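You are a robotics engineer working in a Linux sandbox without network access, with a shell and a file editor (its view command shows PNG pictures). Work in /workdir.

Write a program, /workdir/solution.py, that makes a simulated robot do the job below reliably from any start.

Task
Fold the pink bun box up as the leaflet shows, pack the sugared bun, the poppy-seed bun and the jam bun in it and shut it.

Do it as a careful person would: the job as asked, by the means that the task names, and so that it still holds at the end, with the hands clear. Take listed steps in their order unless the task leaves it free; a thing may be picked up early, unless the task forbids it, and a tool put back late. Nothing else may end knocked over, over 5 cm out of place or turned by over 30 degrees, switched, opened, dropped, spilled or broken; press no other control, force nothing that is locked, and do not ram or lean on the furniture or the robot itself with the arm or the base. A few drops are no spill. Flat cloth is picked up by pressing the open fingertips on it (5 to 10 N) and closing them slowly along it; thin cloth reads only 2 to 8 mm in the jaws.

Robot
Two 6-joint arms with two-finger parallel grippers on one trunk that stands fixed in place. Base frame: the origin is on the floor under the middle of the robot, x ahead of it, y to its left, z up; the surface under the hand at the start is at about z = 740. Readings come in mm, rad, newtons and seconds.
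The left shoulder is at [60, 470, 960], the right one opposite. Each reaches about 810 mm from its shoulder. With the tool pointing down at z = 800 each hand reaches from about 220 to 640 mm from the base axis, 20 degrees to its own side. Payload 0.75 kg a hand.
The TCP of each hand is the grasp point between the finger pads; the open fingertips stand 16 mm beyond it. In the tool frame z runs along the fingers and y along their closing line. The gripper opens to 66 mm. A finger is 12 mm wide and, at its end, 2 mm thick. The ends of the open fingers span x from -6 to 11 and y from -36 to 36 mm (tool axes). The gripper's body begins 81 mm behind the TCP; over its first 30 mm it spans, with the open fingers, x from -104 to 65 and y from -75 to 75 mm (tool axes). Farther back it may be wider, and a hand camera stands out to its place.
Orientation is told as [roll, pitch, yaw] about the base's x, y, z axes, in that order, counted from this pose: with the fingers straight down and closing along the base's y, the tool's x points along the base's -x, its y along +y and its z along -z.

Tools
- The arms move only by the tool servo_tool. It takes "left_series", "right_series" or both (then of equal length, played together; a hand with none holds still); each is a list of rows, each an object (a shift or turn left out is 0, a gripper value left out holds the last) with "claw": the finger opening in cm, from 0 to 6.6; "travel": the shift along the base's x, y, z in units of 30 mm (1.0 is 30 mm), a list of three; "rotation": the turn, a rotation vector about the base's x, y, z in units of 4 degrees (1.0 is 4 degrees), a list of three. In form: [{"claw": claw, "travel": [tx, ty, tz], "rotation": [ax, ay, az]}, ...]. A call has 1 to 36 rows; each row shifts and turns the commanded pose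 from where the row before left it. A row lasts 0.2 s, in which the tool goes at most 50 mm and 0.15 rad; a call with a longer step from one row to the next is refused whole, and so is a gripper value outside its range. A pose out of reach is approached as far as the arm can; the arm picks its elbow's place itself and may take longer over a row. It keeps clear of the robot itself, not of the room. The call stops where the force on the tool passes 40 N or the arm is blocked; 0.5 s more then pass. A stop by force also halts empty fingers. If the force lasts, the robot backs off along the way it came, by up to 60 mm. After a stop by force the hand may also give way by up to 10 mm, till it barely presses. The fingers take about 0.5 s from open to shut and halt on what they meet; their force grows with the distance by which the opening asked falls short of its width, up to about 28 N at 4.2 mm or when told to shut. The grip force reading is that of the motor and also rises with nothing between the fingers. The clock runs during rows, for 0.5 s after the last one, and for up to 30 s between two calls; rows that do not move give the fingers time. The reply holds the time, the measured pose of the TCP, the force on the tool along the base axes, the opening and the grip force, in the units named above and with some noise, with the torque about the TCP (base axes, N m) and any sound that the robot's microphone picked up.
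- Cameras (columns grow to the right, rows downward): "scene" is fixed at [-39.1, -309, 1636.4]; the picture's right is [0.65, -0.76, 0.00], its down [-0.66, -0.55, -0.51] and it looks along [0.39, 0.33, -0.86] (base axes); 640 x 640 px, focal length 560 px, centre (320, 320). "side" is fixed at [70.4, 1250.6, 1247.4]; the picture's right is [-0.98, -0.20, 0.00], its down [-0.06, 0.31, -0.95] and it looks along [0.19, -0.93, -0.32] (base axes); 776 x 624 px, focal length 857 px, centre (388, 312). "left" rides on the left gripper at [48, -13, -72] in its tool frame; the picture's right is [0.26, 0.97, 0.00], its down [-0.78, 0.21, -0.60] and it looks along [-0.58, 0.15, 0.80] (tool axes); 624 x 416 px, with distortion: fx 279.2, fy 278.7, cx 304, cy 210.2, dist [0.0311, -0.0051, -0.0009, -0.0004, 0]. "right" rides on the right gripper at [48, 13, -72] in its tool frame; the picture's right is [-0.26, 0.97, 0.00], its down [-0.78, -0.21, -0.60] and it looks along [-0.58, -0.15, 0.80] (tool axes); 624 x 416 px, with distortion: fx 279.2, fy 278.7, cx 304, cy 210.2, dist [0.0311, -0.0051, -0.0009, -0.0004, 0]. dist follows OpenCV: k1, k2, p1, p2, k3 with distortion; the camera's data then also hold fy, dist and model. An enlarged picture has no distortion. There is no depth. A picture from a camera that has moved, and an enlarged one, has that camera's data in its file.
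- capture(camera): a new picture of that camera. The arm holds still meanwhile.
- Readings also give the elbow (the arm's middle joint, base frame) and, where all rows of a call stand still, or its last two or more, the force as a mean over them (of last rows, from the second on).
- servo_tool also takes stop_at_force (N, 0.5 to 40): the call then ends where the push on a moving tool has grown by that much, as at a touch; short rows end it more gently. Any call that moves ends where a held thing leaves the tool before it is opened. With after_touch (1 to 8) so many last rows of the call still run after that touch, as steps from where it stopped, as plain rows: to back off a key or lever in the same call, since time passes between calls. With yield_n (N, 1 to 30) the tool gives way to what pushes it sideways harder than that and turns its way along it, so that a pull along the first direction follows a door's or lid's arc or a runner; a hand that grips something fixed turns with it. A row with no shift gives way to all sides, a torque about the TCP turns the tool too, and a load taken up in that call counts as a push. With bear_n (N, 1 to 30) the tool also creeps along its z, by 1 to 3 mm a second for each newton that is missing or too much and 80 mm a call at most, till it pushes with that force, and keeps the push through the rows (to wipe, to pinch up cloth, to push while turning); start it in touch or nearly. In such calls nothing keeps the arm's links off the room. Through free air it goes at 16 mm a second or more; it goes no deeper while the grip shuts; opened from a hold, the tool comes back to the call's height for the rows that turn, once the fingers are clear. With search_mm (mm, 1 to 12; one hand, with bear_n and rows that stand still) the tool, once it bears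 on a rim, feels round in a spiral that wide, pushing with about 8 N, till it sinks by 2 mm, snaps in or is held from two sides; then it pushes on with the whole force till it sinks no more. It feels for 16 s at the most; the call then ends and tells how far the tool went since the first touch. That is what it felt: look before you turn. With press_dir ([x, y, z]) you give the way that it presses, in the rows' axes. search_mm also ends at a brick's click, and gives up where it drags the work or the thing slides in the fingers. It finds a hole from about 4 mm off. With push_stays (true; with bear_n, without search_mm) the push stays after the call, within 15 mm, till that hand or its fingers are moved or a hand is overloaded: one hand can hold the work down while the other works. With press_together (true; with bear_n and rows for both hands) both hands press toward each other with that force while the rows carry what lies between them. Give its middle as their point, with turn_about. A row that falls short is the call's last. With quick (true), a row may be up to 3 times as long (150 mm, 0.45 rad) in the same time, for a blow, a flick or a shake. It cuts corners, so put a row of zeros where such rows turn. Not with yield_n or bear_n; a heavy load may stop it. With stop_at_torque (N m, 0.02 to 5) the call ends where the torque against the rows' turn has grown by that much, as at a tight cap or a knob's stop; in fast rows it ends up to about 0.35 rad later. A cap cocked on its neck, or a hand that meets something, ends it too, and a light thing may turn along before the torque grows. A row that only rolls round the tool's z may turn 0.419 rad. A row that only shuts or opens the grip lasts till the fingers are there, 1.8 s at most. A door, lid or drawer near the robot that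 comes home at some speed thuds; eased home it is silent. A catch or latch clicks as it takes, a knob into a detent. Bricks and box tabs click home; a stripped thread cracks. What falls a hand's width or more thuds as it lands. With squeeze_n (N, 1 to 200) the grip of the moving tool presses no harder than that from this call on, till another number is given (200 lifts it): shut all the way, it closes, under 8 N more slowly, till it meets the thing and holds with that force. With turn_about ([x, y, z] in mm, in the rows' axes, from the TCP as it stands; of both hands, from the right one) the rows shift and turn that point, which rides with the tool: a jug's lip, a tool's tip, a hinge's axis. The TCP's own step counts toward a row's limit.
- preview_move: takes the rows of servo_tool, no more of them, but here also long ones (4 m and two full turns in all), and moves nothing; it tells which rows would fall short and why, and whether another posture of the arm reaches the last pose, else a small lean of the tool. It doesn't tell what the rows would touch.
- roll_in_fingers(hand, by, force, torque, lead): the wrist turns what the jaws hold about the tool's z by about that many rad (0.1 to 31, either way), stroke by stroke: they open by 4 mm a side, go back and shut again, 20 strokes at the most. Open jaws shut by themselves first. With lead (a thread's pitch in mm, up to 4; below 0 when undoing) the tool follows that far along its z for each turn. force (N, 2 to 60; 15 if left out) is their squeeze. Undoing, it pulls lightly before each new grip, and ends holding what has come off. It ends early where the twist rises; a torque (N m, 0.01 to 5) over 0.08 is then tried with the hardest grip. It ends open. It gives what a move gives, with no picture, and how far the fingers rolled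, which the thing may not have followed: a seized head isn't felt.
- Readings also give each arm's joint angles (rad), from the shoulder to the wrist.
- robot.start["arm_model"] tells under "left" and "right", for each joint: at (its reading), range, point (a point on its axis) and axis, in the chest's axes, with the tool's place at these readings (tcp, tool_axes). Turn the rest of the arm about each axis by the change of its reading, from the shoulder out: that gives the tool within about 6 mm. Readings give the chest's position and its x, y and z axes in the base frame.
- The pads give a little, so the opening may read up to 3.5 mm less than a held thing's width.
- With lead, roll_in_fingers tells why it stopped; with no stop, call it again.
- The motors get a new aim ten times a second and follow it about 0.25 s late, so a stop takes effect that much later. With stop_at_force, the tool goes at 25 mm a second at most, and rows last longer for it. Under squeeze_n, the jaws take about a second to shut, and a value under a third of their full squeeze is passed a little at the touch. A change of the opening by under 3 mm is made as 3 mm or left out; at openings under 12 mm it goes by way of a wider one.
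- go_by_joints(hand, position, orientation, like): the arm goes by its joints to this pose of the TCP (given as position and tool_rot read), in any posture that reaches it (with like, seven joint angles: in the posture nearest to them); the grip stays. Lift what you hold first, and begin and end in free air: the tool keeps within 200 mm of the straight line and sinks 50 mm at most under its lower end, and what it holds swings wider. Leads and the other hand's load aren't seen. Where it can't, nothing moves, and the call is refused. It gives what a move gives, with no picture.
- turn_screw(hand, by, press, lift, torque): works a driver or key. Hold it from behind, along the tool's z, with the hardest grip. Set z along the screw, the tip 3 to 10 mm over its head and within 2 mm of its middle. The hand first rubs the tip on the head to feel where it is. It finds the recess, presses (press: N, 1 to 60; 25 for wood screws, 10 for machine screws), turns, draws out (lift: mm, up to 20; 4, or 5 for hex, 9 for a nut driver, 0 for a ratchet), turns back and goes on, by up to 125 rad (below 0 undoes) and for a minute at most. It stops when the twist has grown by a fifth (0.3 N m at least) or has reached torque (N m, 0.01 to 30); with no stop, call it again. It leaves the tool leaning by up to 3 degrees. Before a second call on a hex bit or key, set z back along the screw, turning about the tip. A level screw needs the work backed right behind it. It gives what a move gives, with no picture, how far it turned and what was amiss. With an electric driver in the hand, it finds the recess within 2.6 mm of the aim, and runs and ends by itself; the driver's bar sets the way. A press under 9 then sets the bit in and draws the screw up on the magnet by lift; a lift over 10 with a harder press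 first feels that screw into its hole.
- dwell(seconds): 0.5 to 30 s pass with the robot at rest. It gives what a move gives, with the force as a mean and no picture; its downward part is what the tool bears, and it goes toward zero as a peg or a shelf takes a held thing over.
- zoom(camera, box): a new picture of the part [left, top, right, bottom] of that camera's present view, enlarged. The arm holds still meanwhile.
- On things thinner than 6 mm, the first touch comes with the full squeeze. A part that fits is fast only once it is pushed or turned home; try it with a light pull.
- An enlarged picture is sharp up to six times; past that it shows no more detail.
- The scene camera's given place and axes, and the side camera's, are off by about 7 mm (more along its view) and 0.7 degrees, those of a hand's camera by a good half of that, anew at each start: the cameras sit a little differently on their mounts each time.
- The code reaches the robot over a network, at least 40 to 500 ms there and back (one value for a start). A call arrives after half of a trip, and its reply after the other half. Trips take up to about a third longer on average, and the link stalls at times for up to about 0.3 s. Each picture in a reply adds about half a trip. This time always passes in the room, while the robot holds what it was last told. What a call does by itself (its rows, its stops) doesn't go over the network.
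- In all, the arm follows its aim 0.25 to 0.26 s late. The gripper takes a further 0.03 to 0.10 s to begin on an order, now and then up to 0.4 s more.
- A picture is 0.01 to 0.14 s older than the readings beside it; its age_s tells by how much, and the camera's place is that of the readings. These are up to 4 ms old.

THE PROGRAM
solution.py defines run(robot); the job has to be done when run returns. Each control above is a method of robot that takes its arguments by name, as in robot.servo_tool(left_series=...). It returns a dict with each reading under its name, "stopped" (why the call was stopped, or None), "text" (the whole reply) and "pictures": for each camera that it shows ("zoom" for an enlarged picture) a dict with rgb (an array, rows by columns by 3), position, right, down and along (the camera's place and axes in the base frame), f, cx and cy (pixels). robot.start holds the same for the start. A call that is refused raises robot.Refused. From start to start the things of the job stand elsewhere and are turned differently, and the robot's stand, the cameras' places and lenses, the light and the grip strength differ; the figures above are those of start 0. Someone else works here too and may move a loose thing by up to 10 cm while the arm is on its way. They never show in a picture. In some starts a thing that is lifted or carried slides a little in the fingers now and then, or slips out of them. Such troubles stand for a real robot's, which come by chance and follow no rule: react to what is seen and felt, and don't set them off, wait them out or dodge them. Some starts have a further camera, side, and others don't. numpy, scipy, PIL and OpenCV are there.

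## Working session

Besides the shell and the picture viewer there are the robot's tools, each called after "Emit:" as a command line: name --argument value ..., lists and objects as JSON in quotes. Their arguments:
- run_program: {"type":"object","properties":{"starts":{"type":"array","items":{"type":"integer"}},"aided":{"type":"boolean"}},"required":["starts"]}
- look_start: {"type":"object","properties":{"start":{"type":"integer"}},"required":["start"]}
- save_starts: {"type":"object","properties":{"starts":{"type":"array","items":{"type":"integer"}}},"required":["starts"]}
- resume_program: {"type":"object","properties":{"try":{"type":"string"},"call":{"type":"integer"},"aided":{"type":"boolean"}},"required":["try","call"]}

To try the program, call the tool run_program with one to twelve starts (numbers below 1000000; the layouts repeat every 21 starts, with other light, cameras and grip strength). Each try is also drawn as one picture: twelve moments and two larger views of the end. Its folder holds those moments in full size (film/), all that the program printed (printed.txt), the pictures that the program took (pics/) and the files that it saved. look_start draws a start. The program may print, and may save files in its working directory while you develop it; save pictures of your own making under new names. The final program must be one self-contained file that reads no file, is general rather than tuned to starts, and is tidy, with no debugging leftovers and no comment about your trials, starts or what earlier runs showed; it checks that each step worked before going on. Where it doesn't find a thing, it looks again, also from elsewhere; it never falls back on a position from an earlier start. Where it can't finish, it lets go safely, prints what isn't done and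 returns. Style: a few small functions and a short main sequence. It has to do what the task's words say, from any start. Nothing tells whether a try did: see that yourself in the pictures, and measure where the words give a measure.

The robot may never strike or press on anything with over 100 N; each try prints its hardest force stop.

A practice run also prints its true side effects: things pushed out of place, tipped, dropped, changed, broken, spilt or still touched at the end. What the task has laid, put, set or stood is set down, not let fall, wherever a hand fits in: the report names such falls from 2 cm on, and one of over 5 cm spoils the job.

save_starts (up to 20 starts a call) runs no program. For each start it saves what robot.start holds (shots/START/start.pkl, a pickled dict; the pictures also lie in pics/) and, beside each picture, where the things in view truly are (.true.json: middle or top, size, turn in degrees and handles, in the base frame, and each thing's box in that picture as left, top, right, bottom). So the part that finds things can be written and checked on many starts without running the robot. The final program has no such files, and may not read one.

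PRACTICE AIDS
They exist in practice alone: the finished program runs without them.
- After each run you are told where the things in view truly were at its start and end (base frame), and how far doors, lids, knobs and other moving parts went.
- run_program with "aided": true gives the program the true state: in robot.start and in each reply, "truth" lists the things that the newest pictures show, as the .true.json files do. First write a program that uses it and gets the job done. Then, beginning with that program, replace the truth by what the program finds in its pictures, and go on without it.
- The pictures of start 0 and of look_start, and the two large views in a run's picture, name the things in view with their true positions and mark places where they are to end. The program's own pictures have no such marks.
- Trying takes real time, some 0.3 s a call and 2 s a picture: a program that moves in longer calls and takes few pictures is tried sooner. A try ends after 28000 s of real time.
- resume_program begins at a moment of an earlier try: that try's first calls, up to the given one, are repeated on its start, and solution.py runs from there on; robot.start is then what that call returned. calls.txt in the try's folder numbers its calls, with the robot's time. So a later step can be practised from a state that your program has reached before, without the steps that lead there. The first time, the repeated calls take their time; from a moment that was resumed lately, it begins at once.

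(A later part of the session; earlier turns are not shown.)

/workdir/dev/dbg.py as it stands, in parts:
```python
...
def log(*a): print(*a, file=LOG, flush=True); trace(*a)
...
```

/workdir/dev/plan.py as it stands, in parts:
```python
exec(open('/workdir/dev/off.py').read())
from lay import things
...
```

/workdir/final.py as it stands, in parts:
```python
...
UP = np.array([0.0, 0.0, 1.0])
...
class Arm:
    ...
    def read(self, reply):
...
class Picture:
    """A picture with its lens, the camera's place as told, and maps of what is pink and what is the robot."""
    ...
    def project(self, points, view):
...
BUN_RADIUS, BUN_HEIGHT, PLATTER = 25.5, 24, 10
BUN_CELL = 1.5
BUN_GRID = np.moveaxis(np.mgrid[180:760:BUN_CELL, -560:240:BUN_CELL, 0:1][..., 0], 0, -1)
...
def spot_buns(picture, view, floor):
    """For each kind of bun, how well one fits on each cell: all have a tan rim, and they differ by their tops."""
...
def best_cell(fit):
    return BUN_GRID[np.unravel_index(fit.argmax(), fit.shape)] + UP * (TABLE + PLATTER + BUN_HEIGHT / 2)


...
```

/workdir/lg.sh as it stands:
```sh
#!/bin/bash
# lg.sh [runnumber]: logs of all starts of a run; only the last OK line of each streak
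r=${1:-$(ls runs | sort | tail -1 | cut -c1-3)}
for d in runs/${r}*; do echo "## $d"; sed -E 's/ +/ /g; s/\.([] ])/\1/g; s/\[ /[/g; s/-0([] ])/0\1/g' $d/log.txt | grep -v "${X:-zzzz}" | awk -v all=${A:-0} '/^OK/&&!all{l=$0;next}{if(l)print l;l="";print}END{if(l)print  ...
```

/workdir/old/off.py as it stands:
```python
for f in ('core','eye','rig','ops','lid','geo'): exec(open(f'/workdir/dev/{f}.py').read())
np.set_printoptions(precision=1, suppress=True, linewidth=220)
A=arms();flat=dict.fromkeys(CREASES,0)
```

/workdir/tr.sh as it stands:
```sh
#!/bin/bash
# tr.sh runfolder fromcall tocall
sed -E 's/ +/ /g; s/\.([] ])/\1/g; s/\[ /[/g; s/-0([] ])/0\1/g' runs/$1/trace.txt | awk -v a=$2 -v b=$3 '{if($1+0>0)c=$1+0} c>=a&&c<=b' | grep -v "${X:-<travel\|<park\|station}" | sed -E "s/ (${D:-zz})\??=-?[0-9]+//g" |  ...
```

```bash
cd /workdir && W=230 ./lg.sh 091
```

```text
## runs/091_start10
 search<survey [316 190 -22] err[-4 1 0] 
OK 0 c=32 t=44 [320 189 741] -22 t0 | err[-1 1 0] [353 176 0] [345 50 0]
 43 look<locate<approach<drag right False 81 / 157 err[-1 1 0] 
OK 6 c=397 t=690 [373 197 741] -3 t0 front=88 lbe=92 lfe=-12 rbe?=94 rfe?=87 ro?=30 rt?=4 ri?=92 | err[-1 3 -1] lfe+12
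 TEXT 774.2 heard: click, click
OK 9 c=579 t=1021 [345 48 741] -1 t0 front?=91 back?=86 lbe?=90 lfe=90 lo=38 lt=10 li=92 rbe?=90 rfe?=90 ro?=90 rt?=89 ri?=92 | err[0 -4 0] 
 585 look<locate<approach<take_wall right False 5 / 50 err[0 -4 0] 
 TEXT 1092.2 heard: click, click
OK 10 c=629 t=1115 [343 43 741] -2 t0 front?=91 back?=89 lbe?=90 lfe=90 lo=90 lt=87 li=92 rbe?=90 rfe?=90 ro?=90 rt?=89 ri?=92 | err[2 0 0] 
 bun sugared [425 -267 762] coarse [0 6 0] fine None inbox [91 -307 22]
 TROUBLE 640 pack_bun the sugared bun was moved | [343 43 741] -2 t0 front?=91 back?=89 lbe?=90 lfe?=90 lo?=90 lt?=87 li?=92 rbe=90 rfe=90 ro=90 rt=89 ri=92
 bun sugared [425 -267 762] coarse [0 6 0] fine None inbox [80 -316 22]
 TROUBLE 687 pack_bun the sugared bun was moved | [342 46 741] 0 t0 front?=91 back?=89 lbe?=90 lfe?=90 lo?=90 lt?=86 li?=94 rbe=90 rfe=90 ro=90 rt=89 ri=92
 bun sugared [425 -267 762] coarse [0 6 0] fine None inbox [79 -315 22]
 TROUBLE 707 pack_bun the sugared bun was moved | [342 46 741] 0 t0 front?=91 back?=89 lbe?=90 lfe?=90 lo?=90 lt?=86 li?=94 rbe=90 rfe=90 ro=90 rt=89 ri=92
 bun sugared [425 -267 762] coarse [0 6 0] fine None inbox [80 -315 22]
 TROUBLE 729 pack_bun the sugared bun was moved | [342 46 741] 0 t0 front?=91 back?=89 lbe?=90 lfe?=90 lo?=90 lt?=86 li?=94 rbe=90 rfe=90 ro=90 rt=89 ri=92
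 bun sugared [425 -267 762] coarse [0 6 0] fine None inbox [80 -315 22]
 TROUBLE 748 pack_bun the sugared bun was moved | [342 46 741] 0 t0 front?=91 back?=89 lbe?=90 lfe?=90 lo?=90 lt?=86 li?=94 rbe=90 rfe=90 ro=90 rt=89 ri=92
FAILED 11 pack the sugared bun
## runs/091_start11
 search<survey [324 234 -6] err[-4 -12 3] 
 7 look<survey right False 27 / 27 err[-3 -8 -2] 
OK 0 c=38 t=53 [328 246 741] -9 t0 | err[-4 -2 1] [353 210 0] [345 50 0]
 75 look<locate<approach<drag left False 85 / 144 err[-3 -4 0] 
OK 1 c=222 t=393 [359 232 741] -5 t0 front=14 lbe=17 rbe?=23 ri?=16 | err[-2 -3 0] 
 244 look<check<sweep_over<fold_front left False 47 / 95 err[-4 -4 1] lfe+13 rfe+17
OK 6 c=390 t=699 [370 235 741] -6 t0 front=87 lbe=93 lfe=-12 rbe?=95 rfe=88 ro?=40 rt?=9 ri?=92 | err[0 -2 0] lfe+12 rfe+4
 TROUBLE 396 joints_for<rows<move a pose is beyond the left arm's joints | [370 235 741] -6 t0 front=87 lbe=93 lfe=-12 rbe=95 rfe?=88 ro?=40 rt?=9 ri?=92
 424 look<locate<approach<drag right False 4 / 46 err[-11 -42 2] lfe+12 ro+19 rt-7 ri+7
 425 look<locate<approach<drag scene False 87 / 249 err[-11 -42 2] lfe+12 ro+19 rt-7 ri+7
 search<locate<approach<drag [376 263 -8] err[-3 -10 0] lfe+12 ro+19 rt-7 ri+7
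 425 look<locate<approach<drag right False 40 / 71 err[-2 -4 0] lfe+12 ro+19 rt-7 ri+7
 TROUBLE 425 locate<approach<drag the box was moved | [379 273 741] -8 t0 front=87 lbe=93 lfe=-12 rbe=94 rfe=88 ro=22 rt=9 ri=93
 451 look<locate<approach<drag right False 5 / 48 err[-8 -28 2] lfe+12 ro+22 rt-9 ri-18
 452 look<locate<approach<drag scene False 146 / 263 err[-8 -29 2] lfe+12 ro+22 rt-9 ri-18
 search<locate<approach<drag [381 281 -10] err[-4 -17 0] lfe+12 ro+22 rt-9 ri-18
 452 look<locate<approach<drag right False 34 / 75 err[-2 -4 -1] lfe+12 ro+22 rt-9 ri-18
 TROUBLE 452 locate<approach<drag the box was moved | [385 298 741] -10 t0 front=87 lbe=93 lfe=-12 rbe=94 rfe=88 ro=9 rt=11 ri=119
 TEXT 957.7 heard: click, click
OK 9 c=683 t=1209 [346 54 741] 0 t0 front?=90 back?=86 lbe=90 lfe=91 lo=38 lt=10 li=92 rbe?=90 rfe?=90 ro?=90 rt?=95 ri?=85 | err[-2 -7 -1] 
 TEXT 1280.1 heard: click, click
OK 10 c=731 t=1303 [344 55 741] -1 t0 front?=90 back?=89 lbe=90 lfe=90 lo=90 lt=88 li=93 rbe?=90 rfe?=90 ro?=90 rt?=95 ri?=85 | err[-1 -4 -1] 
 bun sugared [493 -21 762] coarse [-2 -8 0] fine None inbox [148 -201 22]
 TROUBLE 767 pack_bun the sugared bun was moved | [345 184 741] 0 t0 front?=90 back=89 lbe?=90 lfe?=90 lo?=90 lt?=87 li?=93 rbe=90 rfe=90 ro=90 rt=95 ri=85
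 bun sugared [493 -21 762] coarse [-2 -8 0] fine None inbox [149 -200 22]
 TROUBLE 792 pack_bun the sugared bun was moved | [345 184 741] 0 t0 front?=90 back=89 lbe?=90 lfe?=90 lo?=90 lt?=87 li?=93 rbe=90 rfe=90 ro=90 rt=95 ri=85
 bun sugared [493 -21 762] coarse [-2 -8 0] fine None inbox [149 -200 22]
 TROUBLE 817 pack_bun the sugared bun was moved | [345 184 741] 0 t0 front?=90 back=89 lbe?=90 lfe?=90 lo?=90 lt?=87 li?=93 rbe=90 rfe=90 ro=90 rt=95 ri=85
 bun sugared [493 -21 762] coarse [-2 -8 0] fine None inbox [149 -199 22]
 TROUBLE 842 pack_bun the sugared bun was moved | [345 184 741] 0 t0 front?=90 back=89 lbe?=90 lfe?=90 lo?=90 lt?=87 li?=93 rbe=90 rfe=90 ro=90 rt=95 ri=85
GAVE UP
## runs/091_start17
 search<survey [284 178 18] err[-8 -6 0] 
OK 0 c=36 t=48 [292 184 741] 18 t0 | err[-1 -1 0] [353 210 0] [338 66 0]
 STOP 142 row 6 (left hand): the held thing left the tool; the commanded pose is now the [2 0 0] [-1 -1 1]
OK 1 c=214 t=368 [356 214 741] 1 t0 front=12 lbe=16 rbe?=22 ri?=13 | err[1 0 0] 
 234 look<check<sweep_over<fold_front left False 51 / 98 err[-3 0 2] lfe+12 rfe+13
OK 6 c=376 t=655 [367 219 741] 0 t0 front=84 lbe=92 lfe=-12 rbe?=93 rfe?=88 ro?=40 rt?=9 ri?=92 | err[-1 2 0] front-6 lfe+12
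 TEXT 744.8 heard: click, click
OK 9 c=540 t=964 [339 63 741] 0 t0 front?=91 back?=86 lbe=89 lfe=89 lo=38 lt=10 li=91 rbe?=90 rfe?=90 ro?=90 rt?=92 ri?=88 | err[-1 0 -1] 
 TEXT 1028.4 heard: click, click
OK 10 c=583 t=1051 [341 64 741] 0 t0 front?=91 back?=89 lbe=90 lfe=90 lo=90 lt=93 li=86 rbe?=90 rfe?=90 ro?=90 rt?=92 ri?=88 | err[2 2 0] li+4
 bun sugared [419 -98 762] coarse [-4 -9 0] fine [1 -2 0] inbox [80 -294 22]
 bun sugared [349 124 754] coarse [4 -2 0] fine [0 -2 0] inbox [11 58 14]
OK 11 c=648 t=1164 [338 66 741] 0 t0 front?=90 back?=89 lbe=90 lfe=90 lo=90 lt=92 li=88 rbe?=90 rfe?=90 ro?=90 rt?=92 ri?=88 | err[1 0 0] 
 bun poppy-seed [442 -180 762] coarse [-1 1 0] fine [0 1 0] inbox [102 -247 22]
 bun poppy-seed [352 7 754] coarse [2 3 0] fine [0 0 0] inbox [13 -59 14]
OK 12 c=683 t=1222 [338 66 741] 0 t0 front?=90 back?=89 lbe=90 lfe=90 lo=90 lt=92 li=88 rbe?=90 rfe?=90 ro?=90 rt?=92 ri?=88 | err[1 0 0] 
 bun jam [465 -262 762] coarse [-2 4 0] fine [2 0 0] inbox [124 -329 22]
 bun jam [333 65 754] coarse [3 1 0] fine [0 0 0] inbox [-6 -1 14]
OK 13 c=713 t=1277 [338 66 741] 0 t0 front?=90 back?=89 lbe=90 lfe=90 lo=90 lt=92 li=88 rbe?=90 rfe?=90 ro?=90 rt?=92 ri?=88 | err[1 0 0] 
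 741 look<locate<approach<roll_wing left False 28 / 70 err[2 -1 1] 
OK 14 c=791 t=1431 [343 71 741] -3 t0 front?=89 back?=91 lid?=91 tuck?=88 lw=96 lbe=90 lfe=90 lo=90 lt=91 li=88 rw?=103 rbe?=90 rfe?=90 ro?=90 rt?=91 ri?=89 | err[0 1 0] lw-4
## runs/091_start19
 search<survey [436 198 12] err[4 4 0] 
OK 0 c=33 t=41 [432 194 741] 12 t0 | err[-4 0 0] [353 176 0] [345 50 0]
 45 look<locate<approach<drag right False 88 / 165 err[-4 0 0] 
 72 look<locate<approach<drag right False 75 / 165 err[-5 0 0] 
OK 6 c=368 t=602 [375 198 741] 1 t0 front=89 lbe=92 lfe=-12 rbe?=91 rfe?=88 ro?=28 rt?=8 ri?=92 | err[-5 1 0] lfe+12
 TEXT 689.0 heard: click, click
OK 8 c=479 t=790 [348 52 741] 0 t0 front?=90 back?=86 lbe=90 lfe=89 rbe?=90 rfe?=90 ro?=90 rt?=93 ri?=87 | err[-4 -2 0] 
 497 look<locate<approach<pinch_up left False 25 / 66 err[-3 -1 0] 
OK 9 c=550 t=914 [350 53 741] 0 t0 front?=90 back?=86 lbe=90 lfe=89 lo=38 lt=10 li=91 rbe?=90 rfe?=90 ro?=90 rt?=94 ri?=87 | err[-4 -4 0] 
 TEXT 976.7 heard: click, click
OK 10 c=595 t=998 [352 54 741] 1 t0 front?=90 back?=89 lbe=90 lfe=90 lo=90 lt=89 li=91 rbe?=90 rfe?=90 ro?=90 rt?=93 ri?=87 | err[-3 -2 1] 
 bun sugared [607 -232 762] coarse [-10 2 0] fine None inbox [249 -292 22]
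 TROUBLE 606 pack_bun the sugared bun was moved | [352 54 741] 1 t0 front?=90 back?=89 lbe?=90 lfe?=90 lo?=90 lt?=89 li?=91 rbe=90 rfe=90 ro=90 rt=93 ri=87
 bun sugared [607 -232 762] coarse [-8 2 0] fine None inbox [250 -292 22]
 TROUBLE 627 pack_bun the sugared bun was moved | [352 54 741] 1 t0 front?=90 back?=89 lbe?=90 lfe?=90 lo?=90 lt?=89 li?=91 rbe=90 rfe=90 ro=90 rt=93 ri=87
 bun sugared [607 -232 762] coarse [-10 2 0] fine None inbox [250 -292 22]
 TROUBLE 650 pack_bun the sugared bun was moved | [352 54 741] 1 t0 front?=90 back?=89 lbe?=90 lfe?=90 lo?=90 lt?=89 li?=91 rbe=90 rfe=90 ro=90 rt=93 ri=87
 bun sugared [607 -232 762] coarse [-8 2 0] fine None inbox [251 -291 22]
 TROUBLE 670 pack_bun the sugared bun was moved | [352 54 741] 1 t0 front?=90 back?=89 lbe?=90 lfe?=90 lo?=90 lt?=89 li?=91 rbe=90 rfe=90 ro=90 rt=93 ri=87
 bun sugared [607 -232 762] coarse [-10 2 0] fine None inbox [251 -291 22]
 TROUBLE 688 pack_bun the sugared bun was moved | [352 54 741] 1 t0 front?=90 back?=89 lbe?=90 lfe?=90 lo?=90 lt?=89 li?=91 rbe=90 rfe=90 ro=90 rt=93 ri=87
FAILED 11 pack the sugared bun
## runs/091_start3
 search<survey [368 262 2] err[-14 -3 -1] 
OK 1 c=177 t=293 [360 221 741] 0 t0 front=7 lbe=18 rbe?=21 ri?=16 | err[-5 1 0] 
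 198 look<check<sweep_over<fold_front left False 46 / 86 err[-7 -1 1] lfe+12 rfe+15
OK 6 c=333 t=578 [372 221 741] 0 t0 front=85 lbe=93 lfe=-12 rbe?=95 rfe?=89 ro?=40 rt?=6 ri?=92 | err[-6 4 0] lfe+12
 TROUBLE 407 lock_wall<close_side the right wall does not click home | [359 221 741] 7 t0 front=85 back=59 lbe=90 lfe?=-12 rbe=88 rfe=89 ro=87 rt=38 ri=84
 419 look<review scene False 159 / 321 err[-5 1 0] lfe+12 rt-29 ri+6
 428 look<locate<approach<drag left False 41 / 72 err[-12 14 2] lbe-17 lfe+12 rbe+11 ri+8
 429 look<locate<approach<drag scene False 99 / 297 err[-12 14 2] lbe-17 lfe+12 rbe+11 ri+8
 search<locate<approach<drag [362 210 3] err[-4 2 -2] lbe-17 lfe+12 rbe+11 ri+8
 437 look<locate<approach<drag right False 28 / 34 err[-4 2 -1] lbe-16 lfe+12 rbe+11 rt-27 ri+12
 TEXT 922.4 heard: click, click
OK 7 c=525 t=945 [376 176 741] 5 t0 front=87 back?=85 lbe=89 lfe=-12 rbe?=89 rfe?=89 ro?=90 rt?=91 ri?=89 | err[-7 4 0] lfe+12
 531 look<locate<approach<take_wall left False 29 / 30 err[-7 4 0] 
 555 look<locate<approach<take_wall right False 24 / 48 err[-6 2 0] 
OK 8 c=582 t=1036 [353 46 741] 0 t0 front?=91 back?=86 lbe=89 lfe=90 rbe?=90 rfe?=90 ro?=90 rt?=90 ri?=90 | err[-6 3 0] 
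 589 look<locate<approach<take_wall right False 29 / 46 err[-6 3 0] 
OK 9 c=653 t=1171 [354 45 741] 0 t0 front?=91 back?=86 lbe=89 lfe=90 lo=39 lt=10 li=92 rbe?=90 rfe?=90 ro?=90 rt?=90 ri?=91 | err[-8 -1 -1] 
 660 look<locate<approach<take_wall right False 0 / 39 err[-8 -1 -1] 
 STOP 706 row 3 (left hand): the force on the tool passed its limit at 40 N (the readings [-1 2 3] [-2 -4 0]
 STOP 721 row 3 (left hand): the force on the tool passed its limit at 40 N (the readings [0 0 1] [-1 -1 0]
 TROUBLE 725 lock_wall<close_side the left wall does not click home | [353 41 741] -6 t0 front=90 back=86 lbe=89 lfe=89 lo=52 lt=34 li=80 rbe?=90 rfe?=90 ro?=90 rt=89 ri?=91
 737 look<review left False 54 / 94 err[-6 2 5] lfe+5 lo+36 lt-25 li+13
 748 look<locate<approach<take_wall left False 21 / 32 err[-7 3 0] 
 TEXT 1430.7 heard: click, click
OK 10 c=810 t=1453 [351 48 741] 0 t0 front?=90 back?=89 lbe=90 lfe=90 lo=90 lt=88 li=92 rbe?=90 rfe?=90 ro?=90 rt?=89 ri?=91 | err[-5 4 0] 
 bun sugared [378 -122 762] coarse [-10 3 0] fine None inbox [31 -301 22]
 TROUBLE 843 pack_bun the sugared bun was moved | [351 175 741] 0 t0 front?=90 back?=89 lbe?=90 lfe=90 lo?=90 lt=88 li?=92 rbe=90 rfe=90 ro=90 rt=89 ri=91
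 bun sugared [378 -122 762] coarse [-9 3 0] fine None inbox [33 -300 22]
 TROUBLE 862 pack_bun the sugared bun was moved | [351 175 741] 0 t0 front?=90 back?=89 lbe?=90 lfe=90 lo?=90 lt=88 li?=92 rbe=90 rfe=90 ro=90 rt=89 ri=91
 bun sugared [378 -122 762] coarse [-10 3 0] fine None inbox [33 -300 22]
 TROUBLE 883 pack_bun the sugared bun was moved | [351 175 741] 0 t0 front?=90 back?=89 lbe?=90 lfe=90 lo?=90 lt=88 li?=92 rbe=90 rfe=90 ro=90 rt=89 ri=91
 bun sugared [378 -122 762] coarse [-10 3 0] fine None inbox [33 -299 22]
 TROUBLE 903 pack_bun the sugared bun was moved | [351 175 741] 0 t0 front?=90 back?=89 lbe?=90 lfe=90 lo?=90 lt=88 li?=92 rbe=90 rfe=90 ro=90 rt=89 ri=91
 bun sugared [378 -122 762] coarse [-10 3 0] fine None inbox [33 -299 22]
 TROUBLE 922 pack_bun the sugared bun was moved | [351 175 741] 0 t0 front?=90 back?=89 lbe?=90 lfe=90 lo?=90 lt=88 li?=92 rbe=90 rfe=90 ro=90 rt=89 ri=91
GAVE UP
## runs/091_start8
 search<survey [232 290 16] err[-32 -11 -3] 
 7 look<survey right False 18 / 18 err[0 -2 -4] 
OK 6 c=342 t=630 [362 201 741] 0 t0 front=88 lbe=92 lfe=-10 rbe?=94 rfe?=88 ro?=40 rt?=10 ri?=92 | err[1 1 0] lfe+10
 TEXT 724.5 heard: click, click
OK 8 c=456 t=836 [339 71 741] 0 t0 front?=91 back?=86 lbe=88 lfe=90 rbe?=90 rfe?=90 ro?=90 rt?=94 ri?=87 | err[2 -5 -1] 
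 475 look<locate<approach<pinch_up left False 36 / 68 err[1 -2 -1] rt-4
OK 9 c=524 t=967 [342 68 741] -1 t0 front?=91 back?=86 lbe=88 lfe=90 lo=40 lt=8 li=92 rbe?=90 rfe?=90 ro?=90 rt?=94 ri?=86 | err[0 -3 0] lbe+4
 TEXT 1031.0 heard: click, click
OK 10 c=566 t=1054 [344 70 741] 0 t0 front?=91 back?=89 lbe=90 lfe=90 lo=90 lt=88 li=92 rbe?=90 rfe?=90 ro?=90 rt?=94 ri?=86 | err[2 0 0] 
 bun sugared [503 -137 762] coarse [-4 -2 0] fine [2 -3 0] inbox [158 -206 22]
 bun sugared [360 127 754] coarse [1 -3 0] fine [2 -3 0] inbox [14 59 14]
OK 11 c=597 t=1113 [344 70 741] 0 t0 front?=91 back?=89 lbe=90 lfe=90 lo=90 lt=88 li=92 rbe?=90 rfe?=90 ro?=90 rt?=94 ri?=86 | err[2 -2 0] 
 bun poppy-seed [419 -153 762] coarse [0 -2 0] fine [2 -2 0] inbox [75 -220 22]
 bun poppy-seed [358 12 754] coarse [2 0 0] fine [2 -2 0] inbox [13 -56 14]
OK 12 c=627 t=1166 [344 70 741] 0 t0 front?=91 back?=89 lbe=90 lfe?=90 lo=90 lt=88 li=92 rbe?=90 rfe?=90 ro?=90 rt?=94 ri?=86 | err[2 -2 0] 
 bun jam [336 -170 762] coarse [2 0 0] fine [3 -2 0] inbox [-8 -238 22]
 bun jam [337 67 754] coarse [6 1 0] fine [2 0 0] inbox [-9 -1 14]
OK 13 c=654 t=1217 [344 70 741] 0 t0 front?=91 back?=89 lbe=90 lfe?=90 lo=90 lt=88 li=92 rbe?=90 rfe?=90 ro?=90 rt?=94 ri?=86 | err[2 -2 0] 
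 680 look<locate<approach<roll_wing left False 25 / 55 err[4 -3 1] lid-4 ri+4
OK 14 c=729 t=1373 [350 76 741] -6 t0 front?=89 back?=91 lid=91 tuck?=89 lw=96 lbe=90 lfe=90 lo=90 lt=87 li=92 rw?=103 rbe?=90 rfe?=90 ro?=90 rt?=93 ri?=86 | err[2 0 0] lid-5 lw-4
```

```bash
cd /workdir && cat mont.py; for s in 10:640 11:767 19:606 3:843 17:0; do d=runs/091_start${s%:*}; ls $d/pics | grep -v json | awk -F_ -v c=${s#*:} '$1+0>=c-3 && $1+0<=c+1' | tr '\n' ' '; echo; done; ls runs/091_start10/pics | head; ls runs/091_start10
```

```text
import sys
from PIL import Image, ImageDraw
def mont(files,out='pics/a.png',cols=None,w=None):
    ims=[Image.open(f).convert('RGB') for f in files]
    n=len(ims); cols=cols or (1 if n==1 else 2 if n<=4 else 3 if n<=9 else 4)
    w=w or min(max(m.width for m in ims),1200//cols)
    ims=[m.resize((w,int(m.height*w/m.width)),Image.LANCZOS) for m in ims]
    rows=[ims[i:i+cols] for i in range(0,n,cols)]
    W=Image.new('RGB',(w*cols,sum(max(m.height for m in r) for r in rows)))
    y=0;k=0
    for r in rows:
        for i,m in enumerate(r):
            ImageDraw.Draw(m).text((4,4),files[k].split('/')[-1],fill=(255,255,0));k+=1
            W.paste(m,(i*w,y))
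        y+=max(m.height for m in r)
    W.save(out)
if __name__=='__main__':
    a=sys.argv[1:];kw={}
    while a[0].startswith('-'):
        k=a.pop(0);v=a.pop(0)
        if k=='-c':kw['cols']=int(v)
        if k=='-w':kw['w']=int(v)
        if k=='-o':kw['out']=v
    mont(a,**kw)
637_right.png 638_scene.png 

604_right.png 

000_left.png 000_right.png 000_scene.png 000_side.png 
000_left.json
000_left.png
000_right.json
000_right.png
000_scene.json
000_scene.png
000_side.json
000_side.png
006_left.json
006_left.png
calls.txt
ck_0.pkl
ck_1.pkl
ck_10.pkl
ck_2.pkl
ck_3.pkl
ck_4.pkl
ck_5.pkl
ck_6.pkl
ck_7.pkl
ck_8.pkl
ck_9.pkl
film
film.png
log.txt
pics
printed.txt
solution.py
trace.txt
v01_43right.png
v02_585right.png
v03_trouble.png
v04_trouble.png
v05_trouble.png
```

```bash
cd /workdir && for s in 10 11 19 3; do ls runs/091_start$s/pics | grep -v json | tail -8 | tr '\n' ' '; echo; done; grep -n "capture" runs/091_start10/calls.txt | tail -8; ./tr.sh 091_start10 625 642
```

```text
770_left.png 775_right.png 782_right.png 788_left.png 789_scene.png 790_left.png 795_right.png 801_right.png 
867_right.png 873_left.png 874_scene.png 875_left.png 880_right.png 881_scene.png 884_right.png 892_right.png 
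710_left.png 715_right.png 720_right.png 726_left.png 727_scene.png 728_left.png 733_right.png 738_right.png 
946_left.png 951_right.png 958_right.png 964_left.png 965_scene.png 966_left.png 971_right.png 977_right.png 
717:717 1233.3 s capture
722:722 1239.0 s capture
729:729 1250.9 s capture
735:735 1260.7 s capture
736:736 1261.0 s capture
737:737 1261.4 s capture
742:742 1267.2 s capture
748:748 1277.8 s capture
OK 10 c=629 t=1115 [343 43 741] -2 t0 front?=91 back?=89 lbe?=90 lfe=90 lo=90 lt=87 li=92 rbe?=90 rfe?=90 ro?=90 rt?=89 ri?=92 | err[2 0 0] 
 633 travel<pack_bun r tip[-45 -265 261] off[0 0 1] F[-2 -2 -1] w65.6 | [343 43 741] -2 t0 front?=91 back?=89 lbe?=90 lfe?=90 lo?=90 lt=87 li?=92 rbe=90 rfe=90 ro=90 rt=89 ri=92
 bun sugared [425 -267 762] coarse [0 6 0] fine None inbox [91 -307 22]
 TROUBLE 640 pack_bun the sugared bun was moved | [343 43 741] -2 t0 front?=91 back?=89 lbe?=90 lfe?=90 lo?=90 lt?=87 li?=92 rbe=90 rfe=90 ro=90 rt=89 ri=92
```

```bash
cd /workdir && ls runs/091_start10/pics | grep -v json | awk -F_ '$1+0>=625 && $1+0<=690' | tr '\n' ' '; python3 mont.py runs/091_start10/pics/801_right.png runs/091_start11/pics/892_right.png runs/091_start19/pics/738_right.png runs/091_start3/pics/977_right.png
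```

```text
637_right.png 638_scene.png 652_left.png 675_right.png 676_scene.png 685_right.png 
```

View /workdir/pics/a.png

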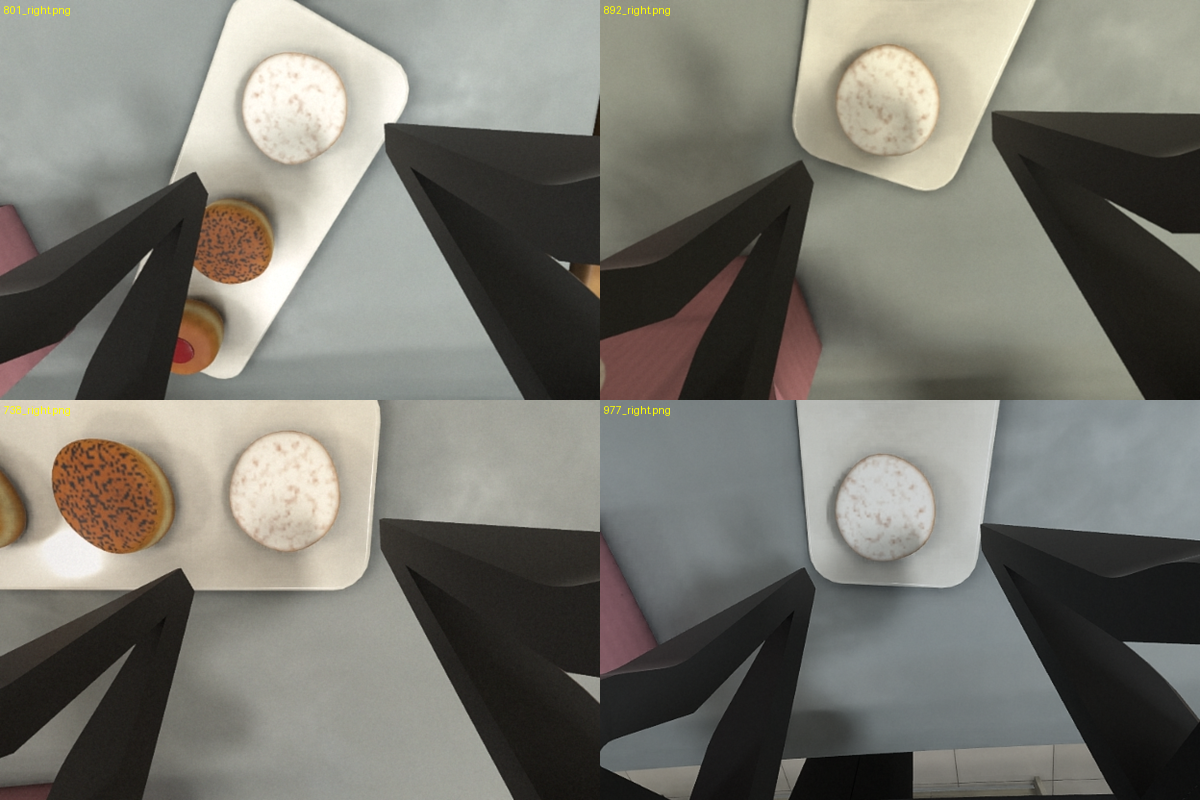

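```bash
cd /workdir && cat dev/off.py; cat runs/091_start10/pics/801_right.json; ls dev; ls runs | cut -c1-3 | uniq | tr '\n' ' '; df -h . | tail -1; grep -l " bun sugared" runs/*/log.txt | wc -l
```

```text
for f in ('core','eye','bun','rig','ops','lid','geo'): exec(open(f'/workdir/dev/{f}.py').read())
np.set_printoptions(precision=1, suppress=True, linewidth=220)
A=arms();flat=dict.fromkeys(CREASES,0)
{"position": [427.3, -280.9, 910.5], "right": [-0.2059, -0.975, -0.083], "down": [-0.9247, 0.1661, 0.3426], "along": [-0.3202, 0.1474, -0.9358], "f": 279.2, "cx": 304.0, "cy": 210.2, "fy": 278.7, "dist": [0.0311, -0.0051, -0.0009, -0.0004, 0], "model": "radial", "age_s": 0.039}bun.py
cal.pkl
core.py
d1.py
d2.py
dbg.py
e1.py
e10.py
e2.py
e3.py
e4.py
e5.py
e6.py
e7.py
e8.py
e9.py
eye.py
geo.py
kin0.py
lay.py
lib0.py
lid.py
main.py
off.py
ops.py
pinstat.py
plan.py
rig.py
s1.py
s2.py
s3.py
s4.py
s5.py
s6.py
s7.py
s7_b.py
s7_old.py
sub.py
t1.py
t2.py
t3.py
t4.py
t5.py
t6.py
t7.py
t8.py
top.py
vis0.py
x0.py
002 003 004 005 006 007 008 009 010 011 012 013 014 015 016 017 018 019 020 021 022 023 024 025 026 027 028 029 030 031 032 033 034 035 036 037 038 039 040 041 042 043 044 045 046 047 048 049 050 051 052 053 054 055 056 057 058 059 060 061 062 063 064 065 066 067 068 069 070 071 072 073 074 075 076 077 078 079 080 081 082 083 085 088 089 090 091 /dev/vda        252G  4.1G   78G   5% /
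7
```

```bash
cd /workdir && cat > dev/b1.py <<'E'
exec(open('/workdir/dev/off.py').read())
import json,glob,re
from PIL import Image
def load(f):
    d=json.load(open(f.replace('.png','.json'))); d['rgb']=np.array(Image.open(f).convert('RGB')); return Picture(d,'right')
def close_pics(pattern):
    out=[]
    for f in sorted(glob.glob(pattern)):
        d=json.load(open(f))
        if int(f.split('/')[-1].split('_')[0])>480 and d['position'][2]<940: out.append((f.replace('.json','.png'),d['position']))
    return out
E
cat > /tmp/t.py <<'E'
exec(open('/workdir/dev/b1.py').read())
for d in ['088_start2','091_start8','091_start17','091_start10','091_start11','091_start19','091_start3']:
    for f,p in close_pics(f'/workdir/runs/{d}/pics/*right.json'):
        if p[1]>-10 and p[0]<480 and 0: continue
        pic=load(f); r=spot_buns(pic,pic.told,750)
        print(f[14:],p,{k:(round(float(v.max()),2),best_cell(v)[:2].round()) for k,v in r.items() if v.max()>0.02})
E
python3 /tmp/t.py | grep -v "{}"
```

```text
088_start2/pics/665_right.png [424.9, -258.4, 910.3] {'sugared': (0.19, array([ 448., -250.])), 'poppy-seed': (0.2, array([ 484., -328.]))}
088_start2/pics/671_right.png [354.0, 71.5, 923.4] {'sugared': (0.12, array([345., 102.]))}
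088_start2/pics/680_right.png [346.6, 59.3, 936.9] {'sugared': (0.38, array([366., 100.]))}
088_start2/pics/694_right.png [472.7, -335.2, 912.5] {'sugared': (0.19, array([ 478., -394.])), 'poppy-seed': (0.81, array([ 484., -329.]))}
088_start2/pics/703_right.png [352.4, -1.7, 929.8] {'sugared': (0.82, array([368., 102.])), 'poppy-seed': (0.02, array([372.,  60.]))}
088_start2/pics/728_right.png [517.4, -415.7, 911.1] {'sugared': (0.05, array([ 476., -474.])), 'jam': (0.86, array([ 516., -408.]))}
088_start2/pics/737_right.png [340.0, 33.8, 925.6] {'sugared': (0.03, array([398.,  64.])), 'poppy-seed': (0.51, array([362., -14.]))}
088_start2/pics/745_right.png [338.4, 34.4, 939.6] {'sugared': (0.46, array([369., 100.])), 'poppy-seed': (0.47, array([362., -14.])), 'jam': (0.77, array([346.,  44.]))}
091_start8/pics/482_right.png [335.8, -54.3, 927.3] {'poppy-seed': (0.07, array([ 315., -156.])), 'jam': (0.13, array([ 322., -164.]))}
091_start8/pics/512_right.png [336.7, -56.0, 927.3] {'poppy-seed': (0.06, array([ 315., -156.])), 'jam': (0.15, array([ 326., -166.]))}
091_start8/pics/581_right.png [336.8, -56.0, 926.5] {'poppy-seed': (0.07, array([ 312., -156.])), 'jam': (0.12, array([ 326., -166.]))}
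091_start8/pics/626_right.png [504.7, -157.8, 909.5] {'sugared': (0.19, array([ 286., -164.])), 'poppy-seed': (0.96, array([ 423., -152.])), 'jam': (0.83, array([ 340., -166.]))}
091_start8/pics/636_right.png [362.5, 82.0, 918.6] {'sugared': (0.18, array([310., 150.]))}
091_start8/pics/647_right.png [359.9, 63.8, 924.8] {'sugared': (0.48, array([362., 121.]))}
091_start8/pics/660_right.png [416.8, -180.7, 908.7] {'poppy-seed': (0.93, array([ 423., -156.])), 'jam': (0.96, array([ 342., -168.]))}
091_start8/pics/667_right.png [361.1, 18.3, 925.0] {'sugared': (0.72, array([363., 114.])), 'jam': (0.76, array([ 332., -168.]))}
091_start8/pics/678_right.png [358.1, 34.3, 935.1] {'sugared': (0.68, array([362., 115.])), 'poppy-seed': (0.68, array([356.,   7.])), 'jam': (0.71, array([ 330., -168.]))}
091_start8/pics/693_right.png [355.9, -185.6, 909.8] {'jam': (0.94, array([ 338., -173.]))}
091_start8/pics/699_right.png [352.9, 45.0, 923.0] {'sugared': (0.15, array([282., 152.])), 'poppy-seed': (0.38, array([356.,  10.]))}
091_start8/pics/705_right.png [356.2, 40.6, 926.3] {'sugared': (0.59, array([360., 118.])), 'poppy-seed': (0.3, array([356.,   8.])), 'jam': (0.52, array([338.,  62.]))}
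091_start17/pics/662_right.png [413.0, -122.0, 911.1] {'sugared': (0.15, array([ 420., -101.])), 'poppy-seed': (0.04, array([ 414., -155.]))}
091_start17/pics/689_right.png [354.3, 80.3, 916.2] {'sugared': (0.16, array([334., 139.]))}
091_start17/pics/697_right.png [351.1, 63.2, 919.3] {'sugared': (0.49, array([348., 120.]))}
091_start17/pics/712_right.png [444.7, -195.3, 910.4] {'poppy-seed': (0.95, array([ 441., -180.])), 'jam': (0.57, array([ 464., -262.]))}
091_start17/pics/722_right.png [355.6, 19.5, 924.8] {'sugared': (0.76, array([350., 116.]))}
091_start17/pics/733_right.png [351.9, 34.5, 930.6] {'sugared': (0.72, array([348., 120.])), 'poppy-seed': (0.78, array([351.,   8.]))}
091_start17/pics/747_right.png [482.6, -273.2, 911.0] {'jam': (0.96, array([ 465., -262.]))}
091_start17/pics/753_right.png [347.8, 44.4, 921.7] {'sugared': (0.11, array([376.,  82.])), 'poppy-seed': (0.54, array([351.,   8.]))}
091_start17/pics/763_right.png [349.8, 41.4, 924.8] {'sugared': (0.56, array([348., 120.])), 'poppy-seed': (0.48, array([351.,   7.])), 'jam': (0.68, array([333.,  64.]))}
091_start10/pics/531_right.png [342.3, -72.9, 926.8] {'sugared': (0.03, array([ 250., -180.])), 'poppy-seed': (0.07, array([ 306., -168.])), 'jam': (0.47, array([ 286., -170.]))}
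091_start10/pics/568_right.png [339.9, -74.4, 927.9] {'poppy-seed': (0.06, array([ 304., -168.])), 'jam': (0.38, array([ 286., -170.]))}
091_start10/pics/637_right.png [339.2, -76.5, 927.9] {'poppy-seed': (0.06, array([ 304., -168.])), 'jam': (0.37, array([ 286., -170.]))}
091_start10/pics/693_right.png [428.1, -279.4, 912.3] {'sugared': (0.1, array([ 426., -272.])), 'poppy-seed': (0.57, array([ 357., -215.])), 'jam': (0.19, array([ 286., -161.]))}
091_start10/pics/740_right.png [427.2, -282.8, 910.7] {'sugared': (0.13, array([ 426., -272.])), 'poppy-seed': (0.5, array([ 357., -215.])), 'jam': (0.13, array([ 286., -161.]))}
091_start10/pics/760_right.png [426.5, -281.3, 910.9] {'sugared': (0.12, array([ 426., -272.])), 'poppy-seed': (0.52, array([ 357., -215.])), 'jam': (0.16, array([ 286., -161.]))}
091_start10/pics/782_right.png [427.2, -280.7, 910.8] {'sugared': (0.12, array([ 426., -272.])), 'poppy-seed': (0.53, array([ 357., -215.])), 'jam': (0.16, array([ 286., -161.]))}
091_start10/pics/801_right.png [427.3, -280.9, 910.5] {'sugared': (0.12, array([ 426., -272.])), 'poppy-seed': (0.54, array([ 358., -216.])), 'jam': (0.15, array([ 286., -161.]))}
091_start11/pics/536_right.png [327.3, -122.1, 876.6] {'sugared': (0.57, array([488., -42.])), 'poppy-seed': (0.09, array([452., -48.]))}
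091_start11/pics/566_right.png [335.4, -37.0, 906.9] {'sugared': (0.4, array([492., -35.])), 'poppy-seed': (0.13, array([452., -42.]))}
091_start11/pics/633_right.png [340.4, -68.7, 923.6] {'sugared': (0.05, array([210., -72.]))}
091_start11/pics/666_right.png [339.9, -69.7, 925.3] {'sugared': (0.04, array([208., -71.]))}
091_start11/pics/737_right.png [339.3, -71.6, 923.4] {'sugared': (0.04, array([206., -72.]))}
091_start11/pics/774_right.png [376.5, -6.5, 894.1] {'sugared': (0.05, array([234., 140.])), 'poppy-seed': (0.07, array([204., 196.]))}
091_start11/pics/817_right.png [509.5, -41.7, 905.6] {'sugared': (0.13, array([500., -24.]))}
091_start11/pics/842_right.png [510.6, -42.3, 907.6] {'sugared': (0.15, array([500., -24.]))}
091_start11/pics/867_right.png [509.9, -41.5, 908.5] {'sugared': (0.13, array([500., -23.]))}
091_start11/pics/892_right.png [510.7, -41.0, 909.5] {'sugared': (0.13, array([500., -23.]))}
091_start19/pics/502_right.png [345.3, -75.6, 923.0] {'sugared': (0.07, array([250., 160.]))}
091_start19/pics/533_right.png [343.7, -77.1, 923.8] {'sugared': (0.06, array([252., 158.]))}
091_start19/pics/604_right.png [344.9, -77.4, 922.7] {'sugared': (0.06, array([249., 164.]))}
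091_start19/pics/638_right.png [384.0, -12.7, 894.3] {'sugared': (0.07, array([206., 162.])), 'poppy-seed': (0.04, array([204., 204.]))}
091_start19/pics/656_right.png [603.6, -254.2, 907.4] {'sugared': (0.29, array([604., -71.])), 'poppy-seed': (0.43, array([ 630., -143.]))}
091_start19/pics/677_right.png [604.5, -255.7, 908.0] {'sugared': (0.29, array([604., -71.])), 'poppy-seed': (0.42, array([ 630., -143.]))}
091_start19/pics/700_right.png [603.3, -256.3, 908.0] {'sugared': (0.27, array([604., -71.])), 'poppy-seed': (0.4, array([ 630., -143.]))}
091_start19/pics/720_right.png [605.2, -255.6, 909.4] {'sugared': (0.27, array([606., -70.])), 'poppy-seed': (0.41, array([ 630., -143.]))}
091_start19/pics/738_right.png [603.9, -255.7, 908.7] {'sugared': (0.29, array([604., -71.])), 'poppy-seed': (0.42, array([ 630., -143.]))}
091_start3/pics/497_right.png [376.4, -56.5, 874.9] {'sugared': (0.15, array([237., 175.])), 'poppy-seed': (0.1, array([240., 114.]))}
091_start3/pics/526_right.png [353.5, -69.8, 890.5] {'sugared': (0.15, array([723., 220.]))}
091_start3/pics/607_right.png [338.5, -55.9, 928.0] {'sugared': (0.25, array([380., -95.]))}
091_start3/pics/641_right.png [337.8, -57.0, 928.9] {'sugared': (0.23, array([380., -96.]))}
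091_start3/pics/713_right.png [336.1, -61.5, 928.4] {'sugared': (0.21, array([ 380., -100.]))}
091_start3/pics/826_right.png [339.9, -56.6, 928.4] {'sugared': (0.28, array([ 380., -101.]))}
091_start3/pics/858_right.png [369.0, 2.9, 896.5] {'sugared': (0.07, array([189., 102.])), 'poppy-seed': (0.12, array([206., 103.]))}
091_start3/pics/898_right.png [365.3, -120.9, 914.2] {'sugared': (0.15, array([ 207., -176.]))}
091_start3/pics/917_right.png [366.8, -120.4, 913.4] {'sugared': (0.18, array([ 208., -174.]))}
091_start3/pics/938_right.png [367.3, -119.6, 915.1] {'sugared': (0.16, array([ 207., -174.]))}
091_start3/pics/958_right.png [365.5, -121.1, 913.3] {'sugared': (0.17, array([ 208., -176.]))}
091_start3/pics/977_right.png [366.3, -121.2, 912.4] {'sugared': (0.19, array([ 208., -174.])), 'poppy-seed': (0.02, array([ 208., -170.]))}
```

```bash
cd /workdir && cat > /tmp/t.py <<'E'
exec(open('/workdir/dev/b1.py').read())
def roundness(picture, view, height, eps=0.25, lo=-2, hi=2.5):
    pixels = picture.project(BUN_GRID + UP * height, view).astype(np.float32)
    image = cv2.remap(np.log(cv2.GaussianBlur(picture.colour,(0,0),1) + 20), pixels, None, cv2.INTER_LINEAR, borderMode=cv2.BORDER_REPLICATE)
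    seen = cv2.remap(picture.dark, pixels, None, cv2.INTER_NEAREST, borderValue=1) == 0
    slope = cv2.Sobel(image, -1, 0, 1) + 1j * cv2.Sobel(image, -1, 1, 0)
    edge = (slope ** 2).sum(2) / ((np.abs(slope) ** 2).sum(2) + eps ** 2) * seen
    x, y = np.mgrid[-26:27, -26:27] * BUN_CELL
    far=np.hypot(x,y)
    ring = np.clip(np.minimum(far - BUN_RADIUS - lo, BUN_RADIUS + hi - far) / BUN_CELL + 0.5, 0, 1)
    k = ring / ring.sum() * np.exp(2j * np.arctan2(y, x))
    return cv2.filter2D(edge.real, -1, k.real) + cv2.filter2D(edge.imag, -1, k.imag)
def peaks(r,n=4):
    r=r.copy();o=[]
    for i in range(n):
        c=best_cell(r);o.append(f'{r.max():.2f}@{c[0]:.0f},{c[1]:.0f}');r[np.linalg.norm(BUN_GRID[...,:2]-c[:2],axis=2)<30]=0
    return ' '.join(o)
L={'088_start2':[665,680,694,728,745],'091_start8':[626,647,660,678,693,705],'091_start17':[662,697,712,733,747,763],'091_start10':[693,801],'091_start11':[817,892],'091_start19':[656,738],'091_start3':[898,977]}
for d,ns in L.items():
    for n in ns:
        pic=load(f'/workdir/runs/{d}/pics/{n}_right.png')
        print(d,n,'|',' | '.join(peaks(roundness(pic,pic.told,762 if pic.told[0][1]<-10 else 754,eps)) for eps in (0.2,0.4)))
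E
python3 /tmp/t.py
```

```text
088_start2 665 | 0.73@453,-250 0.47@303,-184 0.42@483,-324 0.28@400,-226 | 0.63@453,-248 0.40@483,-324 0.28@303,-182 0.25@420,-244
088_start2 680 | 0.96@368,103 0.35@356,10 0.33@360,170 0.29@320,108 | 0.93@368,103 0.31@356,10 0.26@320,109 0.25@360,170
088_start2 694 | 0.63@484,-329 0.41@356,-220 0.34@381,-77 0.31@516,-401 | 0.60@484,-329 0.29@516,-401 0.27@381,-77 0.25@453,-446
088_start2 728 | 0.86@514,-407 0.33@501,-322 0.32@405,-302 0.25@484,-383 | 0.78@514,-407 0.28@502,-322 0.23@452,-478 0.22@480,-250
088_start2 745 | 0.95@370,106 0.91@346,44 0.60@363,-16 0.40@358,176 | 0.92@370,106 0.85@346,44 0.57@363,-16 0.32@356,176
091_start8 626 | 0.86@420,-152 0.85@506,-140 0.83@332,-166 0.31@362,-167 | 0.83@420,-152 0.76@332,-166 0.73@506,-140 0.26@506,-214
091_start8 647 | 0.88@362,124 0.46@315,139 0.42@320,96 0.40@350,186 | 0.84@362,124 0.41@315,139 0.38@321,96 0.33@382,180
091_start8 660 | 0.93@423,-156 0.92@339,-168 0.35@420,-88 0.32@387,-29 | 0.90@423,-156 0.87@339,-168 0.27@384,-30 0.26@464,-224
091_start8 678 | 0.88@362,120 0.84@327,-188 0.83@357,8 0.46@332,-156 | 0.84@362,120 0.78@357,8 0.75@327,-188 0.44@332,-158
091_start8 693 | 0.96@338,-173 0.31@278,-196 0.29@368,-89 0.27@180,-140 | 0.93@338,-173 0.24@180,-140 0.23@278,-197 0.23@306,37
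091_start8 705 | 0.90@360,121 0.85@336,64 0.57@356,8 0.35@326,236 | 0.86@360,122 0.80@336,64 0.54@356,8 0.30@326,236
091_start17 662 | 0.88@420,-98 0.40@440,-170 0.28@406,-34 0.27@318,82 | 0.79@420,-98 0.35@440,-170 0.25@316,84 0.22@406,-35
091_start17 697 | 0.93@348,124 0.45@303,144 0.40@340,188 0.38@312,88 | 0.91@348,124 0.39@303,144 0.35@312,90 0.35@370,181
091_start17 712 | 0.83@441,-179 0.60@464,-264 0.40@438,-86 0.34@453,-125 | 0.81@441,-179 0.55@464,-264 0.35@436,-86 0.25@452,-126
091_start17 733 | 0.91@348,126 0.81@351,8 0.43@360,68 0.31@304,-18 | 0.88@348,126 0.76@351,8 0.37@360,68 0.27@339,-95
091_start17 747 | 0.92@464,-260 0.25@242,-359 0.24@296,-32 0.23@322,-47 | 0.86@464,-260 0.21@321,-44 0.21@432,-92 0.20@405,-47
091_start17 763 | 0.95@348,126 0.88@332,64 0.61@351,7 0.35@312,240 | 0.92@348,126 0.82@332,64 0.58@351,7 0.30@312,240
091_start10 693 | 0.76@426,-268 0.55@351,-212 0.44@274,-148 0.39@294,-180 | 0.68@426,-268 0.51@351,-212 0.39@274,-148 0.29@294,-179
091_start10 801 | 0.76@426,-268 0.55@351,-212 0.40@276,-148 0.38@294,-182 | 0.69@426,-268 0.50@351,-212 0.35@276,-148 0.27@302,-170
091_start11 817 | 0.74@495,-23 0.32@494,7 0.32@286,62 0.27@522,49 | 0.68@495,-23 0.28@494,7 0.25@500,-108 0.20@454,-83
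091_start11 892 | 0.77@496,-22 0.33@490,8 0.33@290,61 0.26@501,-108 | 0.70@496,-22 0.27@492,8 0.24@501,-108 0.20@456,-83
091_start19 656 | 0.66@610,-233 0.52@627,-152 0.41@645,-65 0.31@596,-94 | 0.59@609,-233 0.49@627,-152 0.38@645,-64 0.28@596,-94
091_start19 738 | 0.65@610,-233 0.51@627,-152 0.41@645,-64 0.32@597,-95 | 0.58@609,-232 0.48@627,-152 0.39@645,-64 0.28@597,-94
091_start3 898 | 0.79@376,-102 0.38@279,-68 0.31@228,-47 0.27@384,-180 | 0.72@376,-102 0.24@279,-66 0.24@384,-180 0.23@228,-46
091_start3 977 | 0.80@375,-102 0.38@280,-68 0.30@228,-50 0.26@364,37 | 0.73@375,-102 0.23@280,-68 0.23@228,-50 0.22@386,-180
```

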